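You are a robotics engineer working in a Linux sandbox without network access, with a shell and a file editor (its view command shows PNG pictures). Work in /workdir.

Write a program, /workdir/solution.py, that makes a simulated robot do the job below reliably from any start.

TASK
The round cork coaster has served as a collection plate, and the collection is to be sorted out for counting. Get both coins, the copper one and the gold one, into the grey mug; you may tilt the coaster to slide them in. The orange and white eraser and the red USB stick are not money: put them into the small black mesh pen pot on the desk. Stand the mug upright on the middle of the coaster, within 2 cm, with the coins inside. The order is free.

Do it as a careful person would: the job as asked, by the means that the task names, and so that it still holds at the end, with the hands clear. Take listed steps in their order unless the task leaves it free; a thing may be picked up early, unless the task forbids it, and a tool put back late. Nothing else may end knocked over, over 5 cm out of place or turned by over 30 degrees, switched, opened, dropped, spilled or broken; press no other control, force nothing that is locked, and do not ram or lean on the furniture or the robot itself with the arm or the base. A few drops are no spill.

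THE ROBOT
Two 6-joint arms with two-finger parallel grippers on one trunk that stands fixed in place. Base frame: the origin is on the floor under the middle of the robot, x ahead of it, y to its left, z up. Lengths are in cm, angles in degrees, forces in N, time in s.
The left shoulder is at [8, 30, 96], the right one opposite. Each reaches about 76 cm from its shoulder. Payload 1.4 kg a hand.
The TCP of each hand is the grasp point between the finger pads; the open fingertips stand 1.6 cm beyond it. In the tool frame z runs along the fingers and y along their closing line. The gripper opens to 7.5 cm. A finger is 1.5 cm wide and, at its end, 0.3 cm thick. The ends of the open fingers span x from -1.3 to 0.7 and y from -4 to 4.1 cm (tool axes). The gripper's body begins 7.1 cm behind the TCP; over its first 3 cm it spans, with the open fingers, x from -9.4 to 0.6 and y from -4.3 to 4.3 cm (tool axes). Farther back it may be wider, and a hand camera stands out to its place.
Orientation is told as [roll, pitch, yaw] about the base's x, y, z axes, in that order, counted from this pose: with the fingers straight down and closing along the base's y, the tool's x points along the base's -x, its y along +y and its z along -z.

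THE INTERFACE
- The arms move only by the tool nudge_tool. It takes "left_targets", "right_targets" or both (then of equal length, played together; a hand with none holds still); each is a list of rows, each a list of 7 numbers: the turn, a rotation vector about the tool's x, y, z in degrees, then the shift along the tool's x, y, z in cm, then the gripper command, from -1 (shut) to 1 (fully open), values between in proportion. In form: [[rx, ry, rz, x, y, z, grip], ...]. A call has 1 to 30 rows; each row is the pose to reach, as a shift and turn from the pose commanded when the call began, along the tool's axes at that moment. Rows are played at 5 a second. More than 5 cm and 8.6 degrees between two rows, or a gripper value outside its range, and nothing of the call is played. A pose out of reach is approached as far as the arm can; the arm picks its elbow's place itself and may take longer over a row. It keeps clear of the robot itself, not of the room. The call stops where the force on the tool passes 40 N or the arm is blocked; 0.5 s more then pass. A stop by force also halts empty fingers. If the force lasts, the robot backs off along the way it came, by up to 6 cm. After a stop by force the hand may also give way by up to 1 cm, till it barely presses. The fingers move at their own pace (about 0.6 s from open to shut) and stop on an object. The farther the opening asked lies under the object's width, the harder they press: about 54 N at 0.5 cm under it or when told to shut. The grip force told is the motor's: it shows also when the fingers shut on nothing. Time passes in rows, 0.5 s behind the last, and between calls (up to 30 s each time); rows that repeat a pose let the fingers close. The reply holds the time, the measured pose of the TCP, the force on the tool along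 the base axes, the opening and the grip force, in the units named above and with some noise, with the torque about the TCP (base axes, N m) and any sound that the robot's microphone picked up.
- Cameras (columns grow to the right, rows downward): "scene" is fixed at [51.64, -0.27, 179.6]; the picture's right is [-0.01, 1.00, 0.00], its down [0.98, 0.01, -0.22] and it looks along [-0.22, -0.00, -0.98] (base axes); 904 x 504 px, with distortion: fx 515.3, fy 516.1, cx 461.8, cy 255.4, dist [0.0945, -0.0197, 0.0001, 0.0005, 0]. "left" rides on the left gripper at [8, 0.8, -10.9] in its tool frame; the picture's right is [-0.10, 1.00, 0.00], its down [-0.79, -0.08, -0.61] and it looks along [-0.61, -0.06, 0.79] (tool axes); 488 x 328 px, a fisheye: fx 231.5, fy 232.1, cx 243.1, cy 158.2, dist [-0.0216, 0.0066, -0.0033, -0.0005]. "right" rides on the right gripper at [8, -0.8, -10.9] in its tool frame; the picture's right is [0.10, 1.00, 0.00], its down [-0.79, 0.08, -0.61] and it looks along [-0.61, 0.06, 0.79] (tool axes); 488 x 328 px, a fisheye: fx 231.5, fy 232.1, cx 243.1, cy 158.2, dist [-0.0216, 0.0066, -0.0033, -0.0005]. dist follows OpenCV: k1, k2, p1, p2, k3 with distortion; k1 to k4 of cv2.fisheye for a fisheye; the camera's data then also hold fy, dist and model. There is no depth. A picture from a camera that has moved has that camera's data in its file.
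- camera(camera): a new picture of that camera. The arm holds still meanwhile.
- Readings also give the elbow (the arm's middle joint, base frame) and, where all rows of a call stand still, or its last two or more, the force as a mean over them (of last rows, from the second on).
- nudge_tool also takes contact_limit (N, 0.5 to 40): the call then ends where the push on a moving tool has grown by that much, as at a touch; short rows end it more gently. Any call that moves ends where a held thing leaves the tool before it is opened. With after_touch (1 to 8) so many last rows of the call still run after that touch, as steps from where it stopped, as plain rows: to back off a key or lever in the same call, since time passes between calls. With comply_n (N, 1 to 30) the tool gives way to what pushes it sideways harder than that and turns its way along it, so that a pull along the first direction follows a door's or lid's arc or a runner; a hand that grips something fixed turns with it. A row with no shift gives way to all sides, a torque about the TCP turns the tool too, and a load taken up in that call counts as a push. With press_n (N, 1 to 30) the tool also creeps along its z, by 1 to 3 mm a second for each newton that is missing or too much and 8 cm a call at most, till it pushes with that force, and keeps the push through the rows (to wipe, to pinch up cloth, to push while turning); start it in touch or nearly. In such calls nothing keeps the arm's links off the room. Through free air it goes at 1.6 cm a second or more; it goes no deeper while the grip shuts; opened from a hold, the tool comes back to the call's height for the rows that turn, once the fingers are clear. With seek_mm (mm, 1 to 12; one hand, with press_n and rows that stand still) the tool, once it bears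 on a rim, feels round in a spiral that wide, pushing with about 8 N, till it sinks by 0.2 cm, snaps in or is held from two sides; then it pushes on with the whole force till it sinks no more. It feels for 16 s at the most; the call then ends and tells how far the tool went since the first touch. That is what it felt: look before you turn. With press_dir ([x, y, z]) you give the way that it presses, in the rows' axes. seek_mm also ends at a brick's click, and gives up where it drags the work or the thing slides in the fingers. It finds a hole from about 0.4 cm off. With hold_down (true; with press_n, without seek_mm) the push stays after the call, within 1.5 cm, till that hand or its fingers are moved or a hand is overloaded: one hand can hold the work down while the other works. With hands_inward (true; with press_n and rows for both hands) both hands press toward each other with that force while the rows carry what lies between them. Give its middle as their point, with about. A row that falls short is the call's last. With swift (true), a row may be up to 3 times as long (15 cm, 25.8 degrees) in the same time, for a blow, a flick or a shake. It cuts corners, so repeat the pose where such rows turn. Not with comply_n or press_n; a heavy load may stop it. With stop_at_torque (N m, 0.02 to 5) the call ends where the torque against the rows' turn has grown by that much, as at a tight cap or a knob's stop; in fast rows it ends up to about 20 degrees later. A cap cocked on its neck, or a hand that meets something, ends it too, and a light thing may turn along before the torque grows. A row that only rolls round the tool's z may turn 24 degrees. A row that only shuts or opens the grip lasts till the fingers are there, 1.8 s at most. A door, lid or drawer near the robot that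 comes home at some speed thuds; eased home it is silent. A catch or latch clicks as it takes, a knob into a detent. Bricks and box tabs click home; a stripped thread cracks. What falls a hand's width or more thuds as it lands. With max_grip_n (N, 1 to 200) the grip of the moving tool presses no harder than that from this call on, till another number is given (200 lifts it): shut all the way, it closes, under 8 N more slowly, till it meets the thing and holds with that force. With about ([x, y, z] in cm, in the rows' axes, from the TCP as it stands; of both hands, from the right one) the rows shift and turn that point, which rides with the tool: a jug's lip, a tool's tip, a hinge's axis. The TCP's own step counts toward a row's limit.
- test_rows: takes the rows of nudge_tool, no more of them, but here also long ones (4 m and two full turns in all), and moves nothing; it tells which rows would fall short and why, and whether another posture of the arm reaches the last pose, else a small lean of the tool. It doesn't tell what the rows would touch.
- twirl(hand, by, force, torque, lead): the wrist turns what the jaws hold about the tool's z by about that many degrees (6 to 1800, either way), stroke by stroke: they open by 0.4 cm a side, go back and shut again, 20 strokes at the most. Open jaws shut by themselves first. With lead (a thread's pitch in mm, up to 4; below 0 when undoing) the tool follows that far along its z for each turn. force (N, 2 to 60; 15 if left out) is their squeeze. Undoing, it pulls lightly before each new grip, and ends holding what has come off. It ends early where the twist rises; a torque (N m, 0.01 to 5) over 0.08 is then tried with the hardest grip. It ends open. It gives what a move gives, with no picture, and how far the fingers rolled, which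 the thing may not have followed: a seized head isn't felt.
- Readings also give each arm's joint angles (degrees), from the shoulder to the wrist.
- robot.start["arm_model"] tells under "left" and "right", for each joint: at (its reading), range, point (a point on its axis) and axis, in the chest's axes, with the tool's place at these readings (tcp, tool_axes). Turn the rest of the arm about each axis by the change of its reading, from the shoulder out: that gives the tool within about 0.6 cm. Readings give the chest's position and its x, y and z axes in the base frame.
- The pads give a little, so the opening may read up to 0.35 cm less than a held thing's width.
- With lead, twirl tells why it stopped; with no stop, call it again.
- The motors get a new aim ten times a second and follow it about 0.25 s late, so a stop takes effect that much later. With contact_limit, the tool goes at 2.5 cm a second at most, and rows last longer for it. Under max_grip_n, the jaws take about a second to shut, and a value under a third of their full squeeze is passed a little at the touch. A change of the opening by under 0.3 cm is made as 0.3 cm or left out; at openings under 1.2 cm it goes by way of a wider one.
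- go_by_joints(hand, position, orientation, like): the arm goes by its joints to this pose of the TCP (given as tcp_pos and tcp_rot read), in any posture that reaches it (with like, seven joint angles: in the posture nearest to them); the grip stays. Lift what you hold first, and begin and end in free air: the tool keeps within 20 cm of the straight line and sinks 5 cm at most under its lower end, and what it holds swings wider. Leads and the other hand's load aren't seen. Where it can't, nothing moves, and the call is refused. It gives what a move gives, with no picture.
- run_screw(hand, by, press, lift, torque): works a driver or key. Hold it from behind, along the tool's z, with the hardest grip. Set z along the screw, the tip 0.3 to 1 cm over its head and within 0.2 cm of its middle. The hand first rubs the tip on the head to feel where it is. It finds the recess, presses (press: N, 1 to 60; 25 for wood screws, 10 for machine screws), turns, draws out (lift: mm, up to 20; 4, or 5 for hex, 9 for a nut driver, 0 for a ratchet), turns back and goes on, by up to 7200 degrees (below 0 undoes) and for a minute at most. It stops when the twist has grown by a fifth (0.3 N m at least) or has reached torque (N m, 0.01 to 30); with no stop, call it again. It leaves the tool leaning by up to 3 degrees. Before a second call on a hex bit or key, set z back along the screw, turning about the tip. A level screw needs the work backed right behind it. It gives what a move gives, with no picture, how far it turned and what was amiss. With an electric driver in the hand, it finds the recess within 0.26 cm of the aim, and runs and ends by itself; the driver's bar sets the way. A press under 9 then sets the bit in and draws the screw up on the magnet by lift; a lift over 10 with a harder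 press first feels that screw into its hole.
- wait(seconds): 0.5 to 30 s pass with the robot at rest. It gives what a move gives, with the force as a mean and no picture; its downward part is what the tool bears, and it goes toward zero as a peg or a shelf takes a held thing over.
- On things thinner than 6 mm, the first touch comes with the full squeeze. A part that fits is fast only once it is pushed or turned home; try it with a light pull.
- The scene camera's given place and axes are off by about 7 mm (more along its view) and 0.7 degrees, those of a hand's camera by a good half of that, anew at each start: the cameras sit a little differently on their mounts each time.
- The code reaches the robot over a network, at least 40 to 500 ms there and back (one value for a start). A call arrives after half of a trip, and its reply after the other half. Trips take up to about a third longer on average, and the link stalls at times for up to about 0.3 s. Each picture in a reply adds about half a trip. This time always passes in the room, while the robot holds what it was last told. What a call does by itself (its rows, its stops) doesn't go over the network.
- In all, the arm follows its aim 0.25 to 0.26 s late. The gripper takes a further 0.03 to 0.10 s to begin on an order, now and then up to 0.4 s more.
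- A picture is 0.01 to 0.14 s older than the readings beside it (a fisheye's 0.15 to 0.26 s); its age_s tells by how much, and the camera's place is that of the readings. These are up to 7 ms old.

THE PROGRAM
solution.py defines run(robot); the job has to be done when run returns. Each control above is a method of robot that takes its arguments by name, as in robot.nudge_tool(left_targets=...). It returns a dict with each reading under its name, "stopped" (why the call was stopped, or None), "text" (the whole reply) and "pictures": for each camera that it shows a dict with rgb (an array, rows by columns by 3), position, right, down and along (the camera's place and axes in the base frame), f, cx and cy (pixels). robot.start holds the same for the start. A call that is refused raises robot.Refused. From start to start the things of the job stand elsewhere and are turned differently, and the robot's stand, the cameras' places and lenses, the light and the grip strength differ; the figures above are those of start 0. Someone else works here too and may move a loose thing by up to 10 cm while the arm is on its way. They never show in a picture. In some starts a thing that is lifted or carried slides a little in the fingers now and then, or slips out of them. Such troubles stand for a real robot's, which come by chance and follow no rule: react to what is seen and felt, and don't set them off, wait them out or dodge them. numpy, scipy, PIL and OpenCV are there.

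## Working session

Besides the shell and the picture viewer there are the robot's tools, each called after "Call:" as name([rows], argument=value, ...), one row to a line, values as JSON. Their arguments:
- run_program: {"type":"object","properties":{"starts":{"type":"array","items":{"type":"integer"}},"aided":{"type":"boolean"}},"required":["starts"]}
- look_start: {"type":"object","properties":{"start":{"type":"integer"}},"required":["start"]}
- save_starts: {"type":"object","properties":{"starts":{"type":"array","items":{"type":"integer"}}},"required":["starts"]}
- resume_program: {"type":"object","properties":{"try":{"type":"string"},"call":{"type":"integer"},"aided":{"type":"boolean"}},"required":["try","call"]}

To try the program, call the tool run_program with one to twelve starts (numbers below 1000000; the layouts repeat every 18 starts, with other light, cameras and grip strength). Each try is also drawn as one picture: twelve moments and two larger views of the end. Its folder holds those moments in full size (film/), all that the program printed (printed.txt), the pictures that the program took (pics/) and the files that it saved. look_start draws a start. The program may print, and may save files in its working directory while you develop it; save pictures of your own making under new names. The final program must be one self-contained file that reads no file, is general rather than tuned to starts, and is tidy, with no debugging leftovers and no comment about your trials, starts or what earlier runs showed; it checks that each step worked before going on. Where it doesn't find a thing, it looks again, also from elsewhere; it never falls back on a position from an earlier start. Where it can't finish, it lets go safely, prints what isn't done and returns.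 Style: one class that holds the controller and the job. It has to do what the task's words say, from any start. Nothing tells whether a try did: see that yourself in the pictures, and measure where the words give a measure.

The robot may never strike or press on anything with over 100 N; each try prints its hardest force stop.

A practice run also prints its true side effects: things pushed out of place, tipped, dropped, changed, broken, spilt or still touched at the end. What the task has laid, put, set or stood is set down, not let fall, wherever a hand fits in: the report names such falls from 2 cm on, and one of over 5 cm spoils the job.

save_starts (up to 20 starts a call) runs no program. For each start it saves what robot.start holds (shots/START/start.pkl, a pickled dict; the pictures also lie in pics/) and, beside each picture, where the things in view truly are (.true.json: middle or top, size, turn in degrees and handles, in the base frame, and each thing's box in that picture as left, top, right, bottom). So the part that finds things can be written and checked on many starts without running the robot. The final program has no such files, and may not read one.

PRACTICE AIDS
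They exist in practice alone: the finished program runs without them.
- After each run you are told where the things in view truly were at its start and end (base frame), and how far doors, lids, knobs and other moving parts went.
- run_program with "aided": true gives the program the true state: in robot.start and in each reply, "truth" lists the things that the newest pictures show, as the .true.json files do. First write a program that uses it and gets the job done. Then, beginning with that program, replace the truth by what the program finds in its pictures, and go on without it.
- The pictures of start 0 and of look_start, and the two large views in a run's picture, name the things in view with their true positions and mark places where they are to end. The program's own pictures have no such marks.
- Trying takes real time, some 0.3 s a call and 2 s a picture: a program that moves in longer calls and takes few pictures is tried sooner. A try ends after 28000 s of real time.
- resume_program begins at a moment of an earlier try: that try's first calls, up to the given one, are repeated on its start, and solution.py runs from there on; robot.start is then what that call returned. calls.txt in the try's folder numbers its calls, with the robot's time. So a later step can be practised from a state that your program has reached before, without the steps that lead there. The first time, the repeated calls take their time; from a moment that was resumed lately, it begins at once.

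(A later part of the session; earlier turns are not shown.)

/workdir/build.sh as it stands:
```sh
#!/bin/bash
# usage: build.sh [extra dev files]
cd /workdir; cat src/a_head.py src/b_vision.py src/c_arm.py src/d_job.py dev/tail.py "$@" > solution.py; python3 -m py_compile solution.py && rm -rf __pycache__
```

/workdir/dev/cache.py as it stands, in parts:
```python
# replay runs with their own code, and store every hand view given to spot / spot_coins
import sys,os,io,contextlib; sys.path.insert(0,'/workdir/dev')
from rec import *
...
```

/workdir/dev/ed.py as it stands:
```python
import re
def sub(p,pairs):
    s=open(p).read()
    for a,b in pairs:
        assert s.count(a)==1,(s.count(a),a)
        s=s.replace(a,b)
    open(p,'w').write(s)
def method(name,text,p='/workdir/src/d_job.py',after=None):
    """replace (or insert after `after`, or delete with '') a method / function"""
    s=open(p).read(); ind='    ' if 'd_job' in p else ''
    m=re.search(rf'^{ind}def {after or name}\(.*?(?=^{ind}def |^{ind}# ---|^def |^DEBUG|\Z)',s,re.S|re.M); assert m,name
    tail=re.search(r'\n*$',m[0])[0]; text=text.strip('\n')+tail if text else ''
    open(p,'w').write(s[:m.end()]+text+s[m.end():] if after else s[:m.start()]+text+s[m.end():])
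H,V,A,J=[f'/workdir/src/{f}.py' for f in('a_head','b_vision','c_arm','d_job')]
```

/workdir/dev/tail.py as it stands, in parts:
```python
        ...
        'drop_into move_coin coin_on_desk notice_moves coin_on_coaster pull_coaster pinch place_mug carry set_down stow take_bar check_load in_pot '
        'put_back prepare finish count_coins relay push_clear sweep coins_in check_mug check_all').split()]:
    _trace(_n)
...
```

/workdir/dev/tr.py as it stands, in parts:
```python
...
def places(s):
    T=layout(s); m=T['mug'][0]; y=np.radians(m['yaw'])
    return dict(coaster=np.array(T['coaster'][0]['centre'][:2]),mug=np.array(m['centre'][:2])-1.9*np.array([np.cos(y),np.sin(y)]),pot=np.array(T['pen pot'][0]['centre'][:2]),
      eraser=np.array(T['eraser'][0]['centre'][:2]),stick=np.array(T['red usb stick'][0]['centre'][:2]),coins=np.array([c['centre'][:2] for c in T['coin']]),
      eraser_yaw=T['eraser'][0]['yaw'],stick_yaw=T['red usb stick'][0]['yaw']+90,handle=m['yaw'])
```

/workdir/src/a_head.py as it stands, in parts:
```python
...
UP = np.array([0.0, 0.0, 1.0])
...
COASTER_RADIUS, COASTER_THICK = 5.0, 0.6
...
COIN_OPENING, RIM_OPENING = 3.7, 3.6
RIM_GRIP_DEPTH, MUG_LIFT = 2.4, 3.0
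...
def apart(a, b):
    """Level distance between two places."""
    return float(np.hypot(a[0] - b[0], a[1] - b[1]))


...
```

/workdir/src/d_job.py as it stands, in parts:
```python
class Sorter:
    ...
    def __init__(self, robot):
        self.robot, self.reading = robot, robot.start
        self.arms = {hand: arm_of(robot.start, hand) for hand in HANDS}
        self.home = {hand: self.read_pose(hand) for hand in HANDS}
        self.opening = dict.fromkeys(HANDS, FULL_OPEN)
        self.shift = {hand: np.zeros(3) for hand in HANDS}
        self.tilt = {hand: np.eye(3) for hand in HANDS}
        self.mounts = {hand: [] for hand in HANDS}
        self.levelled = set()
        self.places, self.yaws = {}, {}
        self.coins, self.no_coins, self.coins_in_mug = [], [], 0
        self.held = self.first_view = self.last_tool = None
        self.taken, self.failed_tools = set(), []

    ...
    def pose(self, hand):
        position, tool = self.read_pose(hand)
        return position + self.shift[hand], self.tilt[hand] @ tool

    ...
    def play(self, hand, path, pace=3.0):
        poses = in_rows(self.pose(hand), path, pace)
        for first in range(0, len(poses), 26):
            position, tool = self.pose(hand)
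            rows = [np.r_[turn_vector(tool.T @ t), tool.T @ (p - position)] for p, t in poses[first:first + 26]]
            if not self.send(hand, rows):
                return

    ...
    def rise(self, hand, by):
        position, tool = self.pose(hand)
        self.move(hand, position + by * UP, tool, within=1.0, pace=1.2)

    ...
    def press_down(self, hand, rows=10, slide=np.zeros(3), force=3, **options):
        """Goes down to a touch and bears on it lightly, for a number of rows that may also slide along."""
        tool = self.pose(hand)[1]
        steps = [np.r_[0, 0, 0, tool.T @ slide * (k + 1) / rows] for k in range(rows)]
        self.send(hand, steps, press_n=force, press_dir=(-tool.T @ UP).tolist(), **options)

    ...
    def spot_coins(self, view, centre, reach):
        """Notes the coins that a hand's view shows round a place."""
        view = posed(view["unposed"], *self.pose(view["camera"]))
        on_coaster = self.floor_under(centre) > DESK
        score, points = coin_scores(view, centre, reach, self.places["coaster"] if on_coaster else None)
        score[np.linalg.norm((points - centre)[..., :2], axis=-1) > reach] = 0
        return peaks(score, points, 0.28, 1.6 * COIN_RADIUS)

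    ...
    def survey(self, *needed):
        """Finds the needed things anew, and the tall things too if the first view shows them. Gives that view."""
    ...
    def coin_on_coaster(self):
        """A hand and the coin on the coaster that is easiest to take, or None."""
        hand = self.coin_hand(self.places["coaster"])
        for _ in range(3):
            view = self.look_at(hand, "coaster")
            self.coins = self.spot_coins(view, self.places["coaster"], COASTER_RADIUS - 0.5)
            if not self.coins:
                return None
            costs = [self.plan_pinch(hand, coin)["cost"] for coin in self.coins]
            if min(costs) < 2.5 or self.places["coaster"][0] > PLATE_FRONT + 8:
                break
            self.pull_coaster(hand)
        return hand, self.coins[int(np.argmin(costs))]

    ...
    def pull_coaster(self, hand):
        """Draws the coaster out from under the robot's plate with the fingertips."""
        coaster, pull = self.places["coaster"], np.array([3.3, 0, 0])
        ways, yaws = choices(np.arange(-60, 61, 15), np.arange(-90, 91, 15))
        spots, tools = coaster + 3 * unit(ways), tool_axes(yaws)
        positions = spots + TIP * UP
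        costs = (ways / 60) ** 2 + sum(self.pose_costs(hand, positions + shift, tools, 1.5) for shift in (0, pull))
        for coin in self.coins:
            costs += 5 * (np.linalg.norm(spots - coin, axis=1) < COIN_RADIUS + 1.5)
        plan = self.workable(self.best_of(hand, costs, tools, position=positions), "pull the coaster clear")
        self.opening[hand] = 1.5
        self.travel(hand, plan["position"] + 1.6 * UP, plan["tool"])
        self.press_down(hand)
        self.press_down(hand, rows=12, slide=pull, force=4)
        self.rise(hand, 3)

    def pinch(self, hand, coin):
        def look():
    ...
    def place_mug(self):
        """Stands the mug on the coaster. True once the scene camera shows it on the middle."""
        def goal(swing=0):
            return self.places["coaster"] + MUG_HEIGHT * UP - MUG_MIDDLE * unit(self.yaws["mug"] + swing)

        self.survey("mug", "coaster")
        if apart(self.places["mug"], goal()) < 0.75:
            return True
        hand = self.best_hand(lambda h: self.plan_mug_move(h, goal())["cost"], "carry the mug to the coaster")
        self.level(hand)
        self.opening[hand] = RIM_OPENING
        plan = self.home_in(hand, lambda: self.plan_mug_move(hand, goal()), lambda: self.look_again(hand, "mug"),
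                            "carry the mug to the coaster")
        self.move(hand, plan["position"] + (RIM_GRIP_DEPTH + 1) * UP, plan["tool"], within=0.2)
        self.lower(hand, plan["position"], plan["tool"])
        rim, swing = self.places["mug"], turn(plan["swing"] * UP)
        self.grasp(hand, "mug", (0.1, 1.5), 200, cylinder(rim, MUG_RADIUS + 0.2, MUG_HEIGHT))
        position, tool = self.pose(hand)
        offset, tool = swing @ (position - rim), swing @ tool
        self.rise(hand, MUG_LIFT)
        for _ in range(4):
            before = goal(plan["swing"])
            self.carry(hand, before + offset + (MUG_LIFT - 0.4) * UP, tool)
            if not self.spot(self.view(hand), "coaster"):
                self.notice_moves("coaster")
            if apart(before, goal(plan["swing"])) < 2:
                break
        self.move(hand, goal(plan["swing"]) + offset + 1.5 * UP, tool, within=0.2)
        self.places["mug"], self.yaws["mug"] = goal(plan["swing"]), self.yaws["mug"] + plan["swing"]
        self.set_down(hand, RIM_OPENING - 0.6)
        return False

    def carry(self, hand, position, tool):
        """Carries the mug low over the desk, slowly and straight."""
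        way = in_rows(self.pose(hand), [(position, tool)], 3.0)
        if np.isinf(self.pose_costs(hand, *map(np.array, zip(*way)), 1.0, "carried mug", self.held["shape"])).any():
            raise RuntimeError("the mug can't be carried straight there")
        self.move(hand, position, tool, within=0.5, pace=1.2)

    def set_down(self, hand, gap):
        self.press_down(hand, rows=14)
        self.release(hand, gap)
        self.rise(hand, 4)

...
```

View /workdir/start0/pics/000_scene.png

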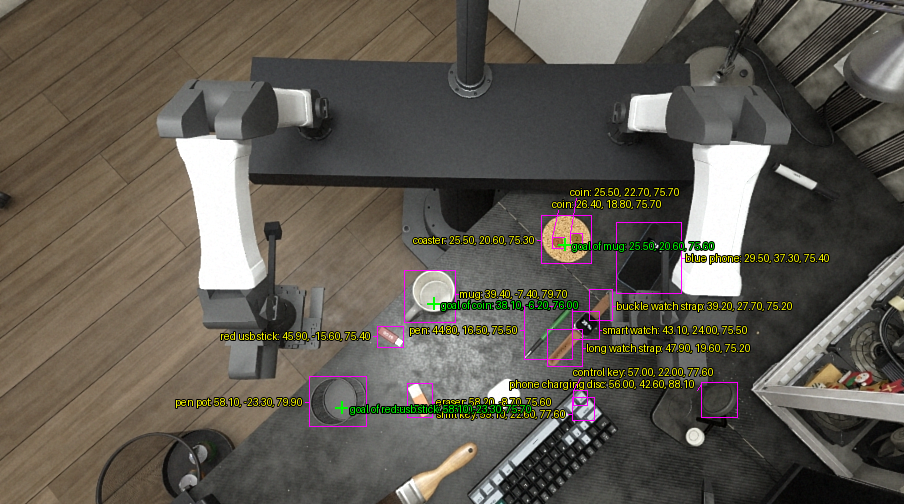

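```bash
cd /workdir; cat > /tmp/e1.py <<'E'
import sys; sys.path.insert(0,'/workdir/dev')
from ed import *
sub(J,[
("""        self.survey("mug", "coaster")
        if apart(self.places["mug"], goal()) < 0.75:
            return True
""","""        self.survey("mug", "coaster")
        if apart(self.places["mug"], goal()) < (0.8 if self.mug_placings < 3 else 1.2):
            return True
"""),
("""        self.rise(hand, MUG_LIFT)
        for _ in range(4):
""","""        self.take_up(hand)
        for _ in range(4):
"""),
("""        self.set_down(hand, RIM_OPENING - 0.6)
        return False
""","""        self.set_down(hand, RIM_OPENING - 0.6)
        self.mug_placings += 1
        return False

    def take_up(self, hand):
        \"\"\"Lifts the mug in small steps, as its weight bends the soft wrist and would drag it sideways.\"\"\"
        position, tool = self.pose(hand)
        for _ in range(14):
            lift = self.pose(hand)[0][2] - position[2]
            if lift > MUG_LIFT - 0.7:
                return
            self.play(hand, [(position + (lift + 0.8) * UP, tool)])
        raise RuntimeError("the mug doesn't come off the desk")
"""),
("""        self.coins, self.no_coins, self.coins_in_mug = [], [], 0
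""","""        self.coins, self.no_coins = [], []
        self.coins_in_mug = self.mug_placings = 0
"""),
("""            self.coins = self.spot_coins(view, self.places["coaster"], COASTER_RADIUS - 0.5)
""","""            self.coins = self.spot_coins(view, self.places["coaster"], COASTER_RADIUS - 0.5)[:2 - self.coins_in_mug]
"""),
("""        self.press_down(hand, rows=12, slide=pull, force=4)
        self.rise(hand, 3)
""","""        self.press_down(hand, rows=12, slide=pull, force=4)
        self.rise(hand, 3)
        self.survey("coaster")
"""),
])
sub('/workdir/dev/tail.py',[("put_back prepare","put_back take_up prepare")])
E
python3 /tmp/e1.py && ./build.sh
```

```text
(no output)
```

Call:
run_program(starts=[1,3,4,5,6,7])

```text
start 1: the program ran to its end; ended at 272 s after 222 calls; force stops 0; side effects: none; picture: runs/013_start1/film.png
truly, at the start (base frame, cm): coin middle [25.3, 18.2, 75.7], turned 50.0 degrees; mug middle [43.9, 0.5, 79.7], turned -45.0 degrees; coin middle [27.8, 21.3, 75.7], turned 50.0 degrees; eraser middle [58.2, 2.1, 75.6], turned -128.0 degrees; pen pot middle [60.2, -22.7, 79.9], turned -22.0 degrees; red usb stick middle [49.4, -12.0, 75.4], turned 143.0 degrees; coaster top [26.2, 20.1, 75.6], turned 50.0 degrees; buckle watch strap middle [42.8, 31.2, 75.2], turned to 0.9 degrees (shut -20.0, open 75.0); smart watch middle [46.7, 27.6, 75.5], turned 47.0 degrees; blue phone middle [33.0, 40.8, 75.4], turned 56.0 degrees; pen middle [48.3, 20.0, 75.5], turned -43.0 degrees; long watch strap middle [51.4, 23.2, 75.2], turned to 0.8 degrees (shut -20.0, open 75.0); coaster middle [26.2, 20.1, 75.3], turned 50.0 degrees; control key middle [60.5, 25.5, 77.6], slid to -0.0 (shut 0.0, open 0.4);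 phone charging disc middle [59.5, 46.1, 88.1], turned to -0.0 degrees (shut 0.0, open 73.0); shift key middle [62.6, 26.1, 77.6], slid to -0.0 (shut 0.0, open 0.4)
truly, at the end (base frame, cm): coin middle [25.7, 20.0, 76.6], turned -14.0 degrees; mug middle [26.5, 19.0, 80.3], turned -74.0 degrees; coin middle [25.8, 20.9, 76.4], turned 24.0 degrees; eraser middle [59.9, -22.5, 76.0], turned 90.0 degrees; pen pot middle [59.9, -22.8, 79.9], turned -21.0 degrees; red usb stick middle [62.3, -22.5, 76.3], turned -178.0 degrees; coaster top [26.0, 20.0, 75.6], turned 51.0 degrees; buckle watch strap middle [42.8, 31.2, 75.2], turned to 0.9 degrees (shut -20.0, open 75.0); smart watch middle [46.7, 27.6, 75.5], turned 47.0 degrees; blue phone middle [33.0, 40.8, 75.4], turned 56.0 degrees; pen middle [48.3, 20.0, 75.5], turned -43.0 degrees; long watch strap middle [51.4, 23.2, 75.2], turned to 0.8 degrees (shut -20.0, open 75.0); coaster middle [26.0, 20.0, 75.3], turned 51.0 degrees; control key middle [60.5, 25.5, 77.6], slid to -0.0 (shut 0.0, open 0.4); shift key middle [62.6, 26.1, 77.6], slid to -0.0 (shut 0.0, open 0.4); system key middle [62.2, 23.8, 77.6], slid to -0.0 (shut 0.0, open 0.4)
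truly, parts that move: buckle watch strap turns from -20 (shut) to 75 (open) degrees: 0.9 at the start, 0.9 to 0.9 on the way, 0.9 at the end; long watch strap turns from -20 (shut) to 75 (open) degrees: 0.8 at the start, 0.8 to 0.8 on the way, 0.8 at the end; control key slides from 0 (shut) to 4 (open) mm: -0 at the start, -0 to -0 on the way, -0 at the end; phone charging disc turns from 0 (shut) to 73 (open) degrees: -0 at the start, -0 to -0 on the way, -0 at the end; shift key slides from 0 (shut) to 4 (open) mm: -0 at the start, -0 to -0 on the way, -0 at the end; earbud case lid turns from 0 (shut) to 105 (open) degrees: -0 at the start, -0 to -0 on the way, -0 at the end; system key slides from 0 (shut) to 4 (open) mm: -0 at the start, -0 to -0 on the way, -0 at the end; space bar slides from 0 (shut) to 4 (open) mm: -0 at the start, -0 to -0 on the way, -0 at the end
The job is done.
calls 222, clock 272, cpu 8

start 3: the program ran to its end; ended at 620 s after 434 calls; force stops 0; side effects: coaster was pushed out of place; picture: runs/013_start3/film.png
truly, at the start (base frame, cm): coin middle [25.4, 3.6, 75.7], turned -144.0 degrees; mug middle [41.2, -4.3, 79.7], turned -45.0 degrees; coin middle [22.1, 1.2, 75.7], turned -144.0 degrees; eraser middle [50.6, -7.1, 75.6], turned -142.0 degrees; pen pot middle [61.9, -24.1, 79.9], turned 95.0 degrees; red usb stick middle [45.9, -22.6, 75.4], turned 143.0 degrees; coaster top [24.0, 2.0, 75.6], turned -144.0 degrees; buckle watch strap middle [39.2, 20.6, 75.2], turned to 0.9 degrees (shut -20.0, open 75.0); blue phone middle [29.5, 30.2, 75.4], turned 56.0 degrees; phone charging disc middle [56.0, 35.5, 88.1], turned to -0.0 degrees (shut 0.0, open 73.0); smart watch middle [43.1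, 17.0, 75.5], turned 47.0 degrees; charging stand middle [58.9, 34.6, 81.7], turned -34.0 degrees; long watch strap middle [47.9, 12.5, 75.2], turned to 0.8 degrees (shut -20.0, open 75.0); pen middle [44.8, 9.4, 75.5], turned -43.0 degrees; control key middle [57.0, 14.9, 77.6], slid to -0.0 (shut 0.0, open 0.4); caps lock key middle [60.1, 17.2, 77.7], slid to -0.0 (shut 0.0, open 0.4)
truly, at the end (base frame, cm): coin middle [28.2, -1.7, 75.8], turned -153.0 degrees; mug middle [29.8, -1.6, 79.7], turned -36.0 degrees; coin middle [28.4, -1.3, 76.0], turned -143.0 degrees; eraser middle [61.4, -23.0, 76.5], turned -153.0 degrees; pen pot middle [62.0, -24.1, 79.9], turned 95.0 degrees; red usb stick middle [62.2, -25.8, 75.8], turned -144.0 degrees; coaster top [17.0, 2.6, 75.6], turned -144.0 degrees; buckle watch strap middle [39.2, 20.6, 75.2], turned to 0.9 degrees (shut -20.0, open 75.0); blue phone middle [29.5, 30.2, 75.4], turned 56.0 degrees; phone charging disc middle [56.0, 35.5, 88.1], turned to -0.0 degrees (shut 0.0, open 73.0); smart watch middle [43.1, 17.0, 75.5], turned 47.0 degrees; charging stand middle [58.9, 34.6, 81.7], turned -34.0 degrees; long watch strap middle [47.9, 12.5, 75.2], turned to 0.8 degrees (shut -20.0, open 75.0); pen middle [44.8, 9.4, 75.5], turned -43.0 degrees; control key middle [57.0, 14.9, 77.6], slid to -0.0 (shut 0.0, open 0.4); caps lock key middle [60.1, 17.2, 77.7], slid to -0.0 (shut 0.0, open 0.4)
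truly, parts that move: buckle watch strap turns from -20 (shut) to 75 (open) degrees: 0.9 at the start, 0.9 to 0.9 on the way, 0.9 at the end; phone charging disc turns from 0 (shut) to 73 (open) degrees: -0 at the start, -0 to -0 on the way, -0 at the end; long watch strap turns from -20 (shut) to 75 (open) degrees: 0.8 at the start, 0.8 to 0.8 on the way, 0.8 at the end; control key slides from 0 (shut) to 4 (open) mm: -0 at the start, -0 to -0 on the way, -0 at the end; caps lock key slides from 0 (shut) to 4 (open) mm: -0 at the start, -0 to -0 on the way, -0 at the end; earbud case lid turns from 0 (shut) to 105 (open) degrees: -0 at the start, -0 to -0 on the way, -0 at the end; system key slides from 0 (shut) to 4 (open) mm: -0 at the start, -0 to -0 on the way, -0 at the end; alt key slides from 0 (shut) to 4 (open) mm: -0 at the start, -0 to -0 on the way, -0 at the end
Setback: the fingertips don't come to stand beside the coin.
Setback: the mug slipped out of the fingers.
Setback: the mug can't be carried straight there.
Setback: the mug can't be carried straight there.
Setback: the mug can't be carried straight there.
Setback: the mug can't be carried straight there.
Setback: the mug can't be carried straight there.
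Setback: the mug can't be carried straight there.
Setback: the right hand doesn't see the pen pot.
Not done: the mug isn't on the middle of the coaster.
calls 434, clock 619, cpu 20

start 4: the program ran to its end; ended at 260 s after 242 calls; force stops 0; side effects: none; picture: runs/013_start4/film.png
truly, at the start (base frame, cm): coin middle [29.8, 14.5, 75.7], turned 7.0 degrees; mug middle [44.8, 3.6, 79.7], turned -45.0 degrees; coin middle [33.7, 15.0, 75.7], turned 7.0 degrees; eraser middle [60.2, -0.8, 75.6], turned -25.0 degrees; pen pot middle [56.5, -11.7, 79.9], turned -111.0 degrees; red usb stick middle [45.9, -8.5, 75.4], turned 143.0 degrees; coaster top [31.7, 15.3, 75.6], turned 7.0 degrees; smart watch middle [43.1, 31.1, 75.5], turned 47.0 degrees; buckle watch strap middle [39.2, 34.8, 75.2], turned to 0.9 degrees (shut -20.0, open 75.0); pen middle [44.8, 23.5, 75.5], turned -43.0 degrees; long watch strap middle [47.9, 26.7, 75.2], turned to 0.8 degrees (shut -20.0, open 75.0); control key middle [57.0, 29.1, 77.6], slid to -0.0 (shut 0.0, open 0.4); coaster middle [31.7, 15.3, 75.3], turned 7.0 degrees; blue phone middle [29.5, 44.3, 75.4], turned 56.0 degrees; system key middle [58.6, 27.3, 77.6], slid to -0.0 (shut 0.0, open 0.4); shift key middle [59.1, 29.7, 77.6], slid to -0.0 (shut 0.0, open 0.4)
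truly, at the end (base frame, cm): coin middle [31.6, 15.0, 76.6], turned 7.0 degrees; mug middle [33.3, 13.9, 80.3], turned -41.0 degrees; eraser middle [56.4, -11.5, 76.0], turned -79.0 degrees; pen pot middle [56.5, -11.8, 79.9], turned -111.0 degrees; red usb stick middle [55.8, -11.3, 77.0], turned -16.0 degrees; coaster top [31.8, 14.8, 75.6], turned 7.0 degrees; smart watch middle [43.1, 31.1, 75.5], turned 47.0 degrees; buckle watch strap middle [39.2, 34.8, 75.2], turned to 0.9 degrees (shut -20.0, open 75.0); pen middle [44.8, 23.5, 75.5], turned -43.0 degrees; long watch strap middle [47.9, 26.7, 75.2], turned to 0.8 degrees (shut -20.0, open 75.0); control key middle [57.0, 29.1, 77.6], slid to -0.0 (shut 0.0, open 0.4); system key middle [58.6, 27.3, 77.6], slid to -0.0 (shut 0.0, open 0.4); blue phone middle [29.5, 44.3, 75.4], turned 56.0 degrees; shift key middle [59.1, 29.7, 77.6], slid to -0.0 (shut 0.0, open 0.4); coaster middle [31.8, 14.8, 75.3], turned 7.0 degrees; caps lock key middle [60.1, 31.3, 77.7], slid to -0.0 (shut 0.0, open 0.4)
truly, parts that move: buckle watch strap turns from -20 (shut) to 75 (open) degrees: 0.9 at the start, 0.9 to 0.9 on the way, 0.9 at the end; long watch strap turns from -20 (shut) to 75 (open) degrees: 0.8 at the start, 0.8 to 0.8 on the way, 0.8 at the end; control key slides from 0 (shut) to 4 (open) mm: -0 at the start, -0 to -0 on the way, -0 at the end; system key slides from 0 (shut) to 4 (open) mm: -0 at the start, -0 to -0 on the way, -0 at the end; shift key slides from 0 (shut) to 4 (open) mm: -0 at the start, -0 to -0 on the way, -0 at the end; earbud case lid turns from 0 (shut) to 105 (open) degrees: -0 at the start, -0 to -0 on the way, -0 at the end; alt key slides from 0 (shut) to 4 (open) mm: -0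 at the start, -0 to -0 on the way, -0 at the end; menu key slides from 0 (shut) to 4 (open) mm: -0 at the start, -0 to -0 on the way, -0 at the end
Setback: the right hand stays 1.5 cm and 2 degrees off its aim.
The job is done.
calls 242, clock 259, cpu 8

start 5: the program ran to its end; ended at 259 s after 212 calls; force stops 0; side effects: none; picture: runs/013_start5/film.png
truly, at the start (base frame, cm): coin middle [28.9, 11.7, 75.7], turned -148.0 degrees; mug middle [39.1, -5.7, 79.7], turned -45.0 degrees; coin middle [25.5, 9.5, 75.7], turned -148.0 degrees; eraser middle [54.0, -1.1, 75.6], turned 173.0 degrees; pen pot middle [60.8, -20.1, 79.9], turned -69.0 degrees; red usb stick middle [45.9, -15.6, 75.4], turned 143.0 degrees; coaster top [27.4, 10.2, 75.6], turned -148.0 degrees; buckle watch strap middle [39.2, 27.7, 75.2], turned to 0.9 degrees (shut -20.0, open 75.0); smart watch middle [43.1, 24.0, 75.5], turned 47.0 degrees; blue phone middle [29.5, 37.3, 75.4], turned 56.0 degrees; long watch strap middle [47.9, 19.6, 75.2], turned to 0.8 degrees (shut -20.0, open 75.0); pen middle [44.8, 16.5, 75.5], turned -43.0 degrees; phone charging disc middle [56.0, 42.6, 88.1], turned to -0.0 degrees (shut 0.0, open 73.0); control key middle [57.0, 22.0, 77.6], slid to -0.0 (shut 0.0, open 0.4); shift key middle [59.1, 22.6, 77.6], slid to -0.0 (shut 0.0, open 0.4); caps lock key middle [60.1, 24.2, 77.7], slid to -0.0 (shut 0.0, open 0.4)
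truly, at the end (base frame, cm): coin middle [26.2, 10.4, 76.4], turned -150.0 degrees; mug middle [27.8, 8.8, 80.3], turned -46.0 degrees; coin middle [26.7, 10.4, 76.6], turned -151.0 degrees; eraser middle [60.7, -19.7, 76.0], turned 44.0 degrees; pen pot middle [60.8, -20.1, 79.9], turned -69.0 degrees; red usb stick middle [62.4, -21.1, 76.4], turned 134.0 degrees; coaster top [27.1, 9.7, 75.6], turned -148.0 degrees; buckle watch strap middle [39.2, 27.7, 75.2], turned to 0.9 degrees (shut -20.0, open 75.0); smart watch middle [43.1, 24.0, 75.5], turned 47.0 degrees; blue phone middle [29.5, 37.3, 75.4], turned 56.0 degrees; long watch strap middle [47.9, 19.6, 75.2], turned to 0.8 degrees (shut -20.0, open 75.0); pen middle [44.8, 16.5, 75.5], turned -43.0 degrees; phone charging disc middle [56.0, 42.6, 88.1], turned to -0.0 degrees (shut 0.0, open 73.0); control key middle [57.0, 22.0, 77.6], slid to -0.0 (shut 0.0, open 0.4); shift key middle [59.1, 22.6, 77.6], slid to -0.0 (shut 0.0, open 0.4); caps lock key middle [60.1, 24.2, 77.7], slid to -0.0 (shut 0.0, open 0.4)
truly, parts that move: buckle watch strap turns from -20 (shut) to 75 (open) degrees: 0.9 at the start, 0.9 to 0.9 on the way, 0.9 at the end; long watch strap turns from -20 (shut) to 75 (open) degrees: 0.8 at the start, 0.8 to 0.8 on the way, 0.8 at the end; phone charging disc turns from 0 (shut) to 73 (open) degrees: -0 at the start, -0 to -0 on the way, -0 at the end; control key slides from 0 (shut) to 4 (open) mm: -0 at the start, -0 to -0 on the way, -0 at the end; shift key slides from 0 (shut) to 4 (open) mm: -0 at the start, -0 to -0 on the way, -0 at the end; caps lock key slides from 0 (shut) to 4 (open) mm: -0 at the start, -0 to -0 on the way, -0 at the end; earbud case lid turns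 from 0 (shut) to 105 (open) degrees: -0 at the start, -0 to -0 on the way, -0 at the end; alt key slides from 0 (shut) to 4 (open) mm: -0 at the start, -0 to -0 on the way, -0 at the end
The job is done.
calls 212, clock 259, cpu 8

start 6: the program ran to its end; ended at 357 s after 297 calls; force stops 0; side effects: none; picture: runs/013_start6/film.png
truly, at the start (base frame, cm): coin middle [23.1, 23.1, 75.7], turned -22.0 degrees; mug middle [39.0, -2.5, 79.7], turned -45.0 degrees; coin middle [26.8, 21.6, 75.7], turned -22.0 degrees; eraser middle [56.6, -7.7, 75.6], turned 60.0 degrees; pen pot middle [59.8, -20.0, 79.9], turned -61.0 degrees; red usb stick middle [45.9, -15.6, 75.4], turned 143.0 degrees; coaster top [25.2, 22.8, 75.6], turned -22.0 degrees; buckle watch strap middle [39.2, 27.7, 75.2], turned to 0.9 degrees (shut -20.0, open 75.0); smart watch middle [43.1, 24.0, 75.5], turned 47.0 degrees; blue phone middle [29.5, 37.3, 75.4], turned 56.0 degrees; long watch strap middle [47.9, 19.6, 75.2], turned to 0.8 degrees (shut -20.0, open 75.0); pen middle [44.8, 16.5, 75.5], turned -43.0 degrees; phone charging disc middle [56.0, 42.6, 88.1], turned to -0.0 degrees (shut 0.0, open 73.0); coaster middle [25.2, 22.8, 75.3], turned -22.0 degrees; control key middle [57.0, 22.0, 77.6], slid to -0.0 (shut 0.0, open 0.4); shift key middle [59.1, 22.6, 77.6], slid to -0.0 (shut 0.0, open 0.4)
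truly, at the end (base frame, cm): mug middle [22.8, 22.1, 80.4], turned -97.0 degrees; coin middle [22.8, 23.8, 76.5], turned -67.0 degrees; eraser middle [60.0, -20.3, 76.0], turned 57.0 degrees; pen pot middle [59.8, -20.0, 79.9], turned -61.0 degrees; red usb stick middle [60.8, -19.2, 77.0], turned 150.0 degrees; coaster top [22.8, 23.2, 75.6], turned -23.0 degrees; buckle watch strap middle [39.2, 27.7, 75.2], turned to 0.9 degrees (shut -20.0, open 75.0); smart watch middle [43.1, 24.0, 75.5], turned 47.0 degrees; blue phone middle [29.5, 37.3, 75.4], turned 56.0 degrees; long watch strap middle [47.9, 19.6, 75.2], turned to 0.8 degrees (shut -20.0, open 75.0); pen middle [44.8, 16.5, 75.5], turned -43.0 degrees; control key middle [57.0, 22.0, 77.6], slid to -0.0 (shut 0.0, open 0.4); coaster middle [22.8, 23.2, 75.3], turned -23.0 degrees; shift key middle [59.1, 22.6, 77.6], slid to -0.0 (shut 0.0, open 0.4); caps lock key middle [60.1, 24.2, 77.7], slid to -0.0 (shut 0.0, open 0.4); system key middle [58.6, 20.2, 77.6], slid to -0.0 (shut 0.0, open 0.4)
truly, parts that move: buckle watch strap turns from -20 (shut) to 75 (open) degrees: 0.9 at the start, 0.9 to 0.9 on the way, 0.9 at the end; long watch strap turns from -20 (shut) to 75 (open) degrees: 0.8 at the start, 0.8 to 0.8 on the way, 0.8 at the end; phone charging disc turns from 0 (shut) to 73 (open) degrees: -0 at the start, -0 to -0 on the way, -0 at the end; control key slides from 0 (shut) to 4 (open) mm: -0 at the start, -0 to -0 on the way, -0 at the end; shift key slides from 0 (shut) to 4 (open) mm: -0 at the start, -0 to -0 on the way, -0 at the end; system key slides from 0 (shut) to 4 (open) mm: -0 at the start, -0 to -0 on the way, -0 at the end; earbud case lid turns from 0 (shut) to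 105 (open) degrees: -0 at the start, -0 to -0 on the way, -0 at the end; alt key slides from 0 (shut) to 4 (open) mm: -0 at the start, -0 to -0 on the way, -0 at the end
Setback: the fingers missed the coin: they shut to 0.0 cm.
Setback: the fingers missed the coin: they shut to 0.0 cm.
Setback: the fingers missed the coin: they shut to 0.0 cm.
Setback: the fingers missed the coin: they shut to 0.0 cm.
Setback: the left arm has no way to pinch the coin.
Setback: the left arm has no way to pinch the coin.
Setback: the left arm has no way to pinch the coin.
Setback: the left arm has no way to pinch the coin.
Setback: the left arm has no way to pinch the coin.
Not done: the coins aren't both in the mug.
calls 297, clock 357, cpu 12

start 7: the program ran to its end; ended at 390 s after 285 calls; force stops 0; side effects: none; picture: runs/013_start7/film.png
truly, at the start (base frame, cm): coin middle [25.1, -3.5, 75.7], turned 21.0 degrees; mug middle [38.7, 3.0, 79.7], turned -45.0 degrees; coin middle [28.8, -2.1, 75.7], turned 21.0 degrees; eraser middle [58.2, -12.2, 75.6], turned -2.0 degrees; pen pot middle [59.3, -28.9, 79.9], turned -12.0 degrees; red usb stick middle [45.9, -22.6, 75.4], turned 143.0 degrees; coaster top [26.8, -2.3, 75.6], turned 21.0 degrees; buckle watch strap middle [39.2, 20.6, 75.2], turned to 0.9 degrees (shut -20.0, open 75.0); blue phone middle [29.5, 30.2, 75.4], turned 56.0 degrees; phone charging disc middle [56.0, 35.5, 88.1], turned to -0.0 degrees (shut 0.0, open 73.0); smart watch middle [43.1, 17.0, 75.5], turned 47.0 degrees; charging stand middle [58.9, 34.6, 81.7], turned -34.0 degrees; long watch strap middle [47.9, 12.5, 75.2], turned to 0.8 degrees (shut -20.0, open 75.0); pen middle [44.8, 9.4, 75.5], turned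 -43.0 degrees; control key middle [57.0, 14.9, 77.6], slid to -0.0 (shut 0.0, open 0.4); caps lock key middle [60.1, 17.2, 77.7], slid to -0.0 (shut 0.0, open 0.4)
truly, at the end (base frame, cm): coin middle [28.2, -1.8, 76.4], turned 21.0 degrees; mug middle [28.2, -3.3, 80.3], turned -72.0 degrees; coin middle [28.0, -1.7, 76.6], turned 45.0 degrees; eraser middle [59.1, -29.5, 76.0], turned -174.0 degrees; pen pot middle [59.0, -28.9, 79.9], turned -12.0 degrees; red usb stick middle [59.6, -27.8, 76.7], turned -87.0 degrees; coaster top [27.9, -2.3, 75.6], turned 21.0 degrees; buckle watch strap middle [39.2, 20.6, 75.2], turned to 0.9 degrees (shut -20.0, open 75.0); blue phone middle [29.5, 30.2, 75.4], turned 56.0 degrees; phone charging disc middle [56.0, 35.5, 88.1], turned to -0.0 degrees (shut 0.0, open 73.0); smart watch middle [43.1, 17.0, 75.5], turned 47.0 degrees; charging stand middle [58.9, 34.6, 81.7], turned -34.0 degrees; long watch strap middle [47.9, 12.5, 75.2], turned to 0.8 degrees (shut -20.0, open 75.0); pen middle [44.8, 9.4, 75.5], turned -43.0 degrees; control key middle [57.0, 14.9, 77.6], slid to -0.0 (shut 0.0, open 0.4); caps lock key middle [60.1, 17.2, 77.7], slid to -0.0 (shut 0.0, open 0.4)
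truly, parts that move: buckle watch strap turns from -20 (shut) to 75 (open) degrees: 0.9 at the start, 0.9 to 0.9 on the way, 0.9 at the end; phone charging disc turns from 0 (shut) to 73 (open) degrees: -0 at the start, -0 to -0 on the way, -0 at the end; long watch strap turns from -20 (shut) to 75 (open) degrees: 0.8 at the start, 0.8 to 0.8 on the way, 0.8 at the end; control key slides from 0 (shut) to 4 (open) mm: -0 at the start, -0 to -0 on the way, -0 at the end; caps lock key slides from 0 (shut) to 4 (open) mm: -0 at the start, -0 to -0 on the way, -0 at the end; earbud case lid turns from 0 (shut) to 105 (open) degrees: -0 at the start, -0 to -0 on the way, -0 at the end; system key slides from 0 (shut) to 4 (open) mm: -0 at the start, -0 to -0 on the way, -0 at the end; shift key slides from 0 (shut) to 4 (open) mm: -0 at the start, -0 to -0 on the way, -0 at the end
Setback: the left hand doesn't see the mug.
Setback: the left hand doesn't see the mug.
The job is done.
calls 285, clock 390, cpu 9
```

```bash
cd /workdir; ./lg 013_start3 0 270 | cut -c1-150
```

```text
1 <scene> mug: [41.0,-2.0,84.5] 310.00 [(mug,0.92)]
1 <scene> coaster: [25.2,3.2,75.6]  [(coaster,0.95)]
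1 <scene> pen pot: [62.8,-22.8,84.8]  [(pen pot,0.68)]
8 <right> coaster: [25.2,3.2,75.6]  sh[0.8,2.3,-0.1] [(coaster,0.96),(share,1.0,[2.2,-0.2,-0.1])]
8 levelled [0.8,2.3,-0.1] [2.2,-0.2,0.0] [('[0.0,0.4,-0.2]','0.62'),('[-0.0,0.4,-0.1]','0.72')]
8 move_coin
16 <right> coaster: [25.2,3.2,75.6]  sh[0.8,2.3,-0.1] [(coaster,0.95),(share,0.88,[0.4,-0.1,0.0])]
16 spot_coins <right> [25.2,3.2,75.6] 4.50 => ([26.4,4.8,75.7],[23.5,2.2,75.7])  [(peak,0.55,[26.4,4.8]),(peak,0.43,[23.5,2.2])]
16 pinch right [26.4,4.8,75.7]
26 <right> coaster 6: [25.2,3.2,75.6]  sh[0.5,2.2,-0.1] [(coaster,0.96),(share,0.87,[-0.1,-0.0,-0.1])]
26 spot_coins <right> [26.4,4.8,75.7] 1.90 => ([26.5,4.9,75.7])  [(peak,0.77,[26.5,4.9])]
26 straddle right coin {[26.5,4.9,77.2] right cost=0.00 y45/l-0/r0} f slack=(0.25,0.45)
33 spot_coins <right> [26.5,4.9,75.7] 1.90 => ([26.4,4.9,75.7])  [(peak,0.49,[26.4,4.9])]
33 => None  [(high,0.06,[0.1,0.03])]
33 grasp right coin (1.80,2.70) 200 <(72,3)> pressing=True
37 drop_into right mug 0.70
41 <right> mug: [41.0,-2.0,84.5] 310.00 sh[0.7,1.9,-0.1] [(mug,0.87),(share,0.77,[-0.3,-0.3,0.0])]
49 move_coin
57 <right> coaster: [25.2,3.0,75.6]  sh[0.5,2.3,-0.1] [(coaster,0.75),(share,0.73,[0.4,0.1,0.1])]
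57 spot_coins <right> [25.2,3.0,75.6] 4.50 => ([23.3,2.2,75.7],[20.9,1.9,75.7])  [(peak,0.41,[23.3,2.2]),(peak,0.3,[20.9,1.9])]
57 pinch right [23.3,2.2,75.7]
67 <right> coaster 6: [25.2,3.0,75.6]  sh[0.4,2.1,-0.2] [(coaster,0.96),(share,0.76,[-0.5,0.1,-0.1])]
67 spot_coins <right> [23.3,2.2,75.7] 1.90 => ([23.3,2.3,75.7])  [(peak,0.72,[23.3,2.3])]
67 straddle right coin {[23.3,2.3,77.2] right cost=0.00 y69/l-0/r0} f slack=(0.25,0.45)
73 spot_coins <right> [23.3,2.3,75.7] 1.90 => ([23.4,2.4,75.7])  [(peak,0.47,[23.4,2.4])]
78 => None  [(high,0.02,[0.28,-0.01])]
80 spot_coins <right> [23.4,2.4,75.7] 1.90 => ([23.4,2.3,75.7])  [(peak,0.53,[23.4,2.3])]
85 => None  [(high,-0.02,[0.33,0.09])]
87 spot_coins <right> [23.4,2.3,75.7] 1.90 => ([23.3,2.4,75.7])  [(peak,0.43,[23.3,2.4])]
89 !!! the fingertips don't come to stand beside the coin
89 => None  [(high,0.03,[0.41,0.17])]
89 move_coin
99 <left> coaster: [25.2,2.8,75.6]  sh[0.9,1.0,-0.2] [(coaster,0.96),(share,1.0,[0.6,-0.1,-0.2])]
99 levelled [0.9,1.0,-0.2] [0.6,-0.1,0.0] [('[-0.4,0.3,-0.3]','0.58'),('[-0.4,0.3,-0.1]','0.72')]
103 <left> coaster: [25.2,2.8,75.6]  sh[1.0,1.0,-0.3] [(coaster,0.95),(share,0.99,[-0.0,0.1,-0.1])]
103 spot_coins <left> [25.2,2.8,75.6] 4.50 => ([23.3,1.9,75.7])  [(peak,0.49,[23.3,1.9])]
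103 pinch left [23.3,1.9,75.7]
113 <left> coaster 6: [25.2,2.8,75.6]  sh[1.4,0.8,-0.3] [(coaster,0.95),(share,0.86,[-0.4,0.3,0.0])]
113 spot_coins <left> [23.3,1.9,75.7] 1.90 => ([23.3,1.9,75.7])  [(peak,0.71,[23.3,1.9])]
113 straddle left coin {[23.3,1.9,77.2] left cost=1.02 y-88/l-0/r0} f slack=(0.25,0.45)
117 spot_coins <left> [23.3,1.9,75.7] 1.90 => ([23.2,1.8,75.7])  [(peak,0.64,[23.2,1.8])]
117 => None  [(high,0.06,[0.1,-0.24])]
117 grasp left coin (1.80,2.70) 200 <(72,3)> pressing=True
121 drop_into left mug 0.70
126 <left> mug: [41.0,-2.0,84.5] 310.00 sh[1.2,0.8,-0.3] [(mug,0.67),(share,0.72,[0.7,-0.8,-0.0])]
136 place_mug
143 <left> mug: [41.0,-2.0,84.5] 310.00 sh[0.9,1.1,-0.4] [(mug,0.89),(share,0.86,[-0.2,0.9,-0.1])]
150 grasp left mug (0.10,1.50) 200 <(72,3)>
151 take_up left
158 carry left [24.1,6.9,86.7] y2/l15/r0
159 . l 15r  -> [24.0,5.2,87.6] [-1.6,-16.8,2.4] w=0.0 F=[-0.4,0.0,0.6] STOP stopped in row 15 (left hand): the held thing left the tool; the commande
160 !!! the mug slipped out of the fingers
160 place_mug
163 <scene> mug: [27.2,2.0,84.5] 290.00 [(mug,0.88)]
163 <scene> coaster: [18.2,3.8,75.6]  [(coaster,0.81)]
168 <right> mug: [27.2,2.0,84.5] 290.00 sh[0.4,2.0,-0.2] [(mug,0.9),(share,0.84,[-0.6,-0.7,0.0])]
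174 grasp right mug (0.10,1.50) 200 <(72,3)>
175 take_up right
181 carry right [21.6,4.3,87.0] y101/l22/r0
181 !!! the mug can't be carried straight there
181 carry right [30.8,2.0,86.4] y101/l22/r0
181 set_down right 1.50
184 place_mug
192 <right> mug: [27.4,2.0,84.5] 300.00 sh[0.3,1.8,-0.3] [(mug,0.93),(share,0.91,[-0.6,-0.6,-0.1])]
199 grasp right mug (0.10,1.50) 200 <(72,3)>
200 take_up right
206 carry right [21.7,4.7,86.6] y106/l22/r0
206 !!! the mug can't be carried straight there
206 carry right [30.5,3.8,86.0] y131/l22/r0
208 set_down right 1.50
212 place_mug
216 <scene> mug: [27.6,1.2,84.5] 300.00 [(mug,0.89)]
221 <right> mug: [27.6,1.2,84.5] 300.00 sh[0.3,1.8,-0.2] [(mug,0.93),(share,0.92,[-0.3,-0.4,0.1])]
227 grasp right mug (0.10,1.50) 200 <(72,3)>
228 take_up right
234 carry right [21.8,4.7,87.2] y105/l22/r0
234 !!! the mug can't be carried straight there
234 carry right [30.7,3.0,86.6] y130/l22/r0
234 set_down right 1.50
237 place_mug
245 <left> mug: [28.0,1.2,84.5] 310.00 sh[1.4,1.2,-0.3] [(mug,0.79),(share,0.97,[0.3,-0.5,0.1])]
252 grasp left mug (0.10,1.50) 200 <(72,3)>
253 take_up left
259 carry left [21.8,3.9,86.6] y-108/l22/r0
259 !!! the mug can't be carried straight there
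259 carry left [31.6,2.3,86.0] y-83/l22/r0
259 set_down left 1.50
262 place_mug
265 <scene> mug: [28.6,0.8,84.5] 310.00 [(mug,0.89)]
270 <right> mug: [28.6,0.8,84.5] 310.00 sh[0.3,1.9,-0.1] [(mug,0.93),(share,0.93,[-0.3,-0.3,0.1])]
```

```bash
cd /workdir; ./lg 013_start3 67 90 -m | cut -c1-150; echo; ./lg 013_start3 149 163 -m | cut -c1-250; cat runs/013_start3/calls.txt | sed -n 155,165p | cut -c1-400; ls runs/013_start3 runs/013_start3/film
```

```text
67 <right> coaster 6: [25.2,3.0,75.6]  sh[0.4,2.1,-0.2] [(coaster,0.96),(share,0.76,[-0.5,0.1,-0.1])]
67 spot_coins <right> [23.3,2.2,75.7] 1.90 => ([23.3,2.3,75.7])  [(peak,0.72,[23.3,2.3])]
67 workable {[23.3,2.3,77.2] right cost=0.00 y69/l-0/r0} pinch the coin =>
67 straddle right coin {[23.3,2.3,77.2] right cost=0.00 y69/l-0/r0} f slack=(0.25,0.45)
68 . r 1r  -> [22.8,0.0,78.9] [-0.3,2.2,69.2] w=3.67 F=[-0.9,0.3,1.6]
69 . r 1r  -> [22.8,-0.0,78.8] [-0.2,2.5,69.2] w=3.67 F=[-3.0,-3.8,0.6]
70 . r 1r  -> [22.9,0.1,78.8] [-0.2,2.3,69.6] w=3.67 F=[-2.5,-4.2,-0.1]
71 . r 10r {'press_n': 3} -> [23.2,0.5,77.4] [-0.3,1.5,69.7] w=3.67 F=[-1.7,-0.6,4.9]
73 spot_coins <right> [23.3,2.3,75.7] 1.90 => ([23.4,2.4,75.7])  [(peak,0.47,[23.4,2.4])]
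74 . r 2r  -> [23.0,0.1,77.5] [-0.1,2.5,69.7] w=3.67 F=[-0.1,1.0,-0.5]
75 . r 2r  -> [23.1,0.4,78.8] [-0.2,2.2,69.7] w=3.67 F=[2.1,4.1,-3.0]
76 . r 1r  -> [23.2,0.5,79.2] [-0.3,1.7,69.5] w=3.67 F=[2.1,3.7,-1.3]
77 . r 1r  -> [23.1,0.2,79.1] [-0.2,2.0,69.4] w=3.67 F=[2.5,4.8,-0.6]
78 . r 10r {'press_n': 3} -> [23.2,0.4,77.4] [-0.4,1.0,69.4] w=3.67 F=[-2.0,0.5,4.2]
78 => None  [(high,0.02,[0.28,-0.01])]
80 spot_coins <right> [23.4,2.4,75.7] 1.90 => ([23.4,2.3,75.7])  [(peak,0.53,[23.4,2.3])]
81 . r 2r  -> [22.9,-0.0,77.5] [-0.2,2.3,69.4] w=3.67 F=[0.1,0.2,-1.9]
82 . r 2r  -> [23.2,0.3,78.8] [-0.2,1.5,69.1] w=3.67 F=[0.5,0.0,-2.7]
83 . r 1r  -> [23.2,0.3,79.0] [-0.3,1.5,69.2] w=3.67 F=[1.0,1.8,-2.0]
84 . r 1r  -> [23.0,0.1,79.1] [-0.3,2.4,69.3] w=3.67 F=[0.0,-1.7,-1.2]
85 . r 10r {'press_n': 3} -> [23.3,0.6,77.4] [-0.5,1.1,69.3] w=3.67 F=[-1.4,-1.3,3.7]
85 => None  [(high,-0.02,[0.33,0.09])]
87 spot_coins <right> [23.4,2.3,75.7] 1.90 => ([23.3,2.4,75.7])  [(peak,0.43,[23.3,2.4])]
88 . r 2r  -> [23.0,0.0,77.6] [-0.3,2.6,69.3] w=3.67 F=[-1.6,-3.6,-0.7]
89 . r 2r  -> [23.4,0.8,78.9] [-0.6,1.1,69.3] w=3.67 F=[3.2,5.7,-2.1]
89 !!! the fingertips don't come to stand beside the coin
89 => None  [(high,0.03,[0.41,0.17])]
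89 move_coin
89 survey coaster mug
89 travel right [39.7,-28.1,88.2] y-0/l-0/r2 within=1.00
90 . r 20r  -> [39.6,-29.9,91.2] [0.3,0.8,0.2] w=3.67 F=[1.0,0.2,-2.0]

149 . l 2r  -> [39.4,0.5,84.7] [-0.7,-15.4,2.6] w=3.59 F=[0.8,-0.1,1.6]
150 . l 1r  -> [39.6,0.5,84.1] [-0.8,-15.5,2.8] w=3.59 F=[0.6,0.8,3.3]
150 grasp left mug (0.10,1.50) 200 <(72,3)>
151 . l 2r {'max_grip_n': 200} -> [39.4,0.5,83.9] [-0.3,-15.4,2.5] w=0.61 F=[-2.6,3.1,0.8]
151 take_up left
152 . l 1r  -> [39.1,0.8,84.0] [0.4,-14.7,2.3] w=0.61 F=[-3.6,3.9,-2.2]
153 . l 1r  -> [39.1,0.9,84.2] [0.7,-14.2,2.4] w=0.61 F=[3.7,-2.5,-2.9]
154 . l 1r  -> [39.2,0.8,84.3] [1.0,-14.5,2.3] w=0.61 F=[-0.7,2.0,-5.3]
155 . l 1r  -> [39.4,0.6,84.8] [0.0,-15.4,2.5] w=0.61 F=[1.3,0.1,-5.4]
156 . l 1r  -> [39.3,0.7,85.5] [-0.2,-15.1,2.4] w=0.61 F=[3.3,-4.2,-5.4]
157 . l 1r  -> [39.5,0.4,86.2] [-0.5,-15.4,2.4] w=0.61 F=[-0.1,-0.6,-5.4]
158 . l 1r  -> [39.6,0.4,87.7] [-1.2,-16.5,3.0] w=1.22 F=[2.4,-2.4,-2.3]
158 carry left [24.1,6.9,86.7] y2/l15/r0
159 . l 15r  -> [24.0,5.2,87.6] [-1.6,-16.8,2.4] w=0.0 F=[-0.4,0.0,0.6] STOP stopped in row 15 (left hand): the held thing left the tool; the commanded pose is now the measur
160 !!! the mug slipped out of the fingers
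160 place_mug
160 survey mug coaster
160 travel left [40.5,31.1,88.1] y-1/l-0/r1 within=1.00
161 . l 15r  -> [39.6,30.0,90.2] [0.9,-0.6,-0.3] w=0.0 F=[-7.8,-0.7,-2.2]
162 . l 1r  -> [39.9,29.8,88.8] [0.3,-0.4,-1.0] w=0.0 F=[3.5,-0.8,1.4]
163 <scene> mug: [27.2,2.0,84.5] 290.00 [(mug,0.88)]
163 <scene> coaster: [18.2,3.8,75.6]  [(coaster,0.81)]
163 best_hand f carry the mug to the coaster => right
163 home_in right f f carry the mug to the coaster
163 workable {[30.9,2.1,83.6] swing=0.00 right cost=1.09 y101/l22/r0} carry the mug to the coaster =>
163 travel right [30.9,2.1,90.0] y101/l22/r0 within=0.90
155 203.2 s nudge_tool
156 204.2 s nudge_tool
157 205.1 s nudge_tool
158 206.0 s nudge_tool
159 210.2 s nudge_tool
160 211.9 s wait
161 215.7 s nudge_tool
162 216.6 s nudge_tool
163 216.8 s camera
164 223.9 s nudge_tool
165 224.8 s nudge_tool
runs/013_start3:
calls.txt
film
film.png
log.txt
pics
printed.txt
rec.pkl
solution.py

runs/013_start3/film:
00_0s.png
01_31s.png
02_85s.png
03_129s.png
04_183s.png
05_301s.png
06_350s.png
07_429s.png
08_475s.png
09_511s.png
10_604s.png
11_620s.png
```

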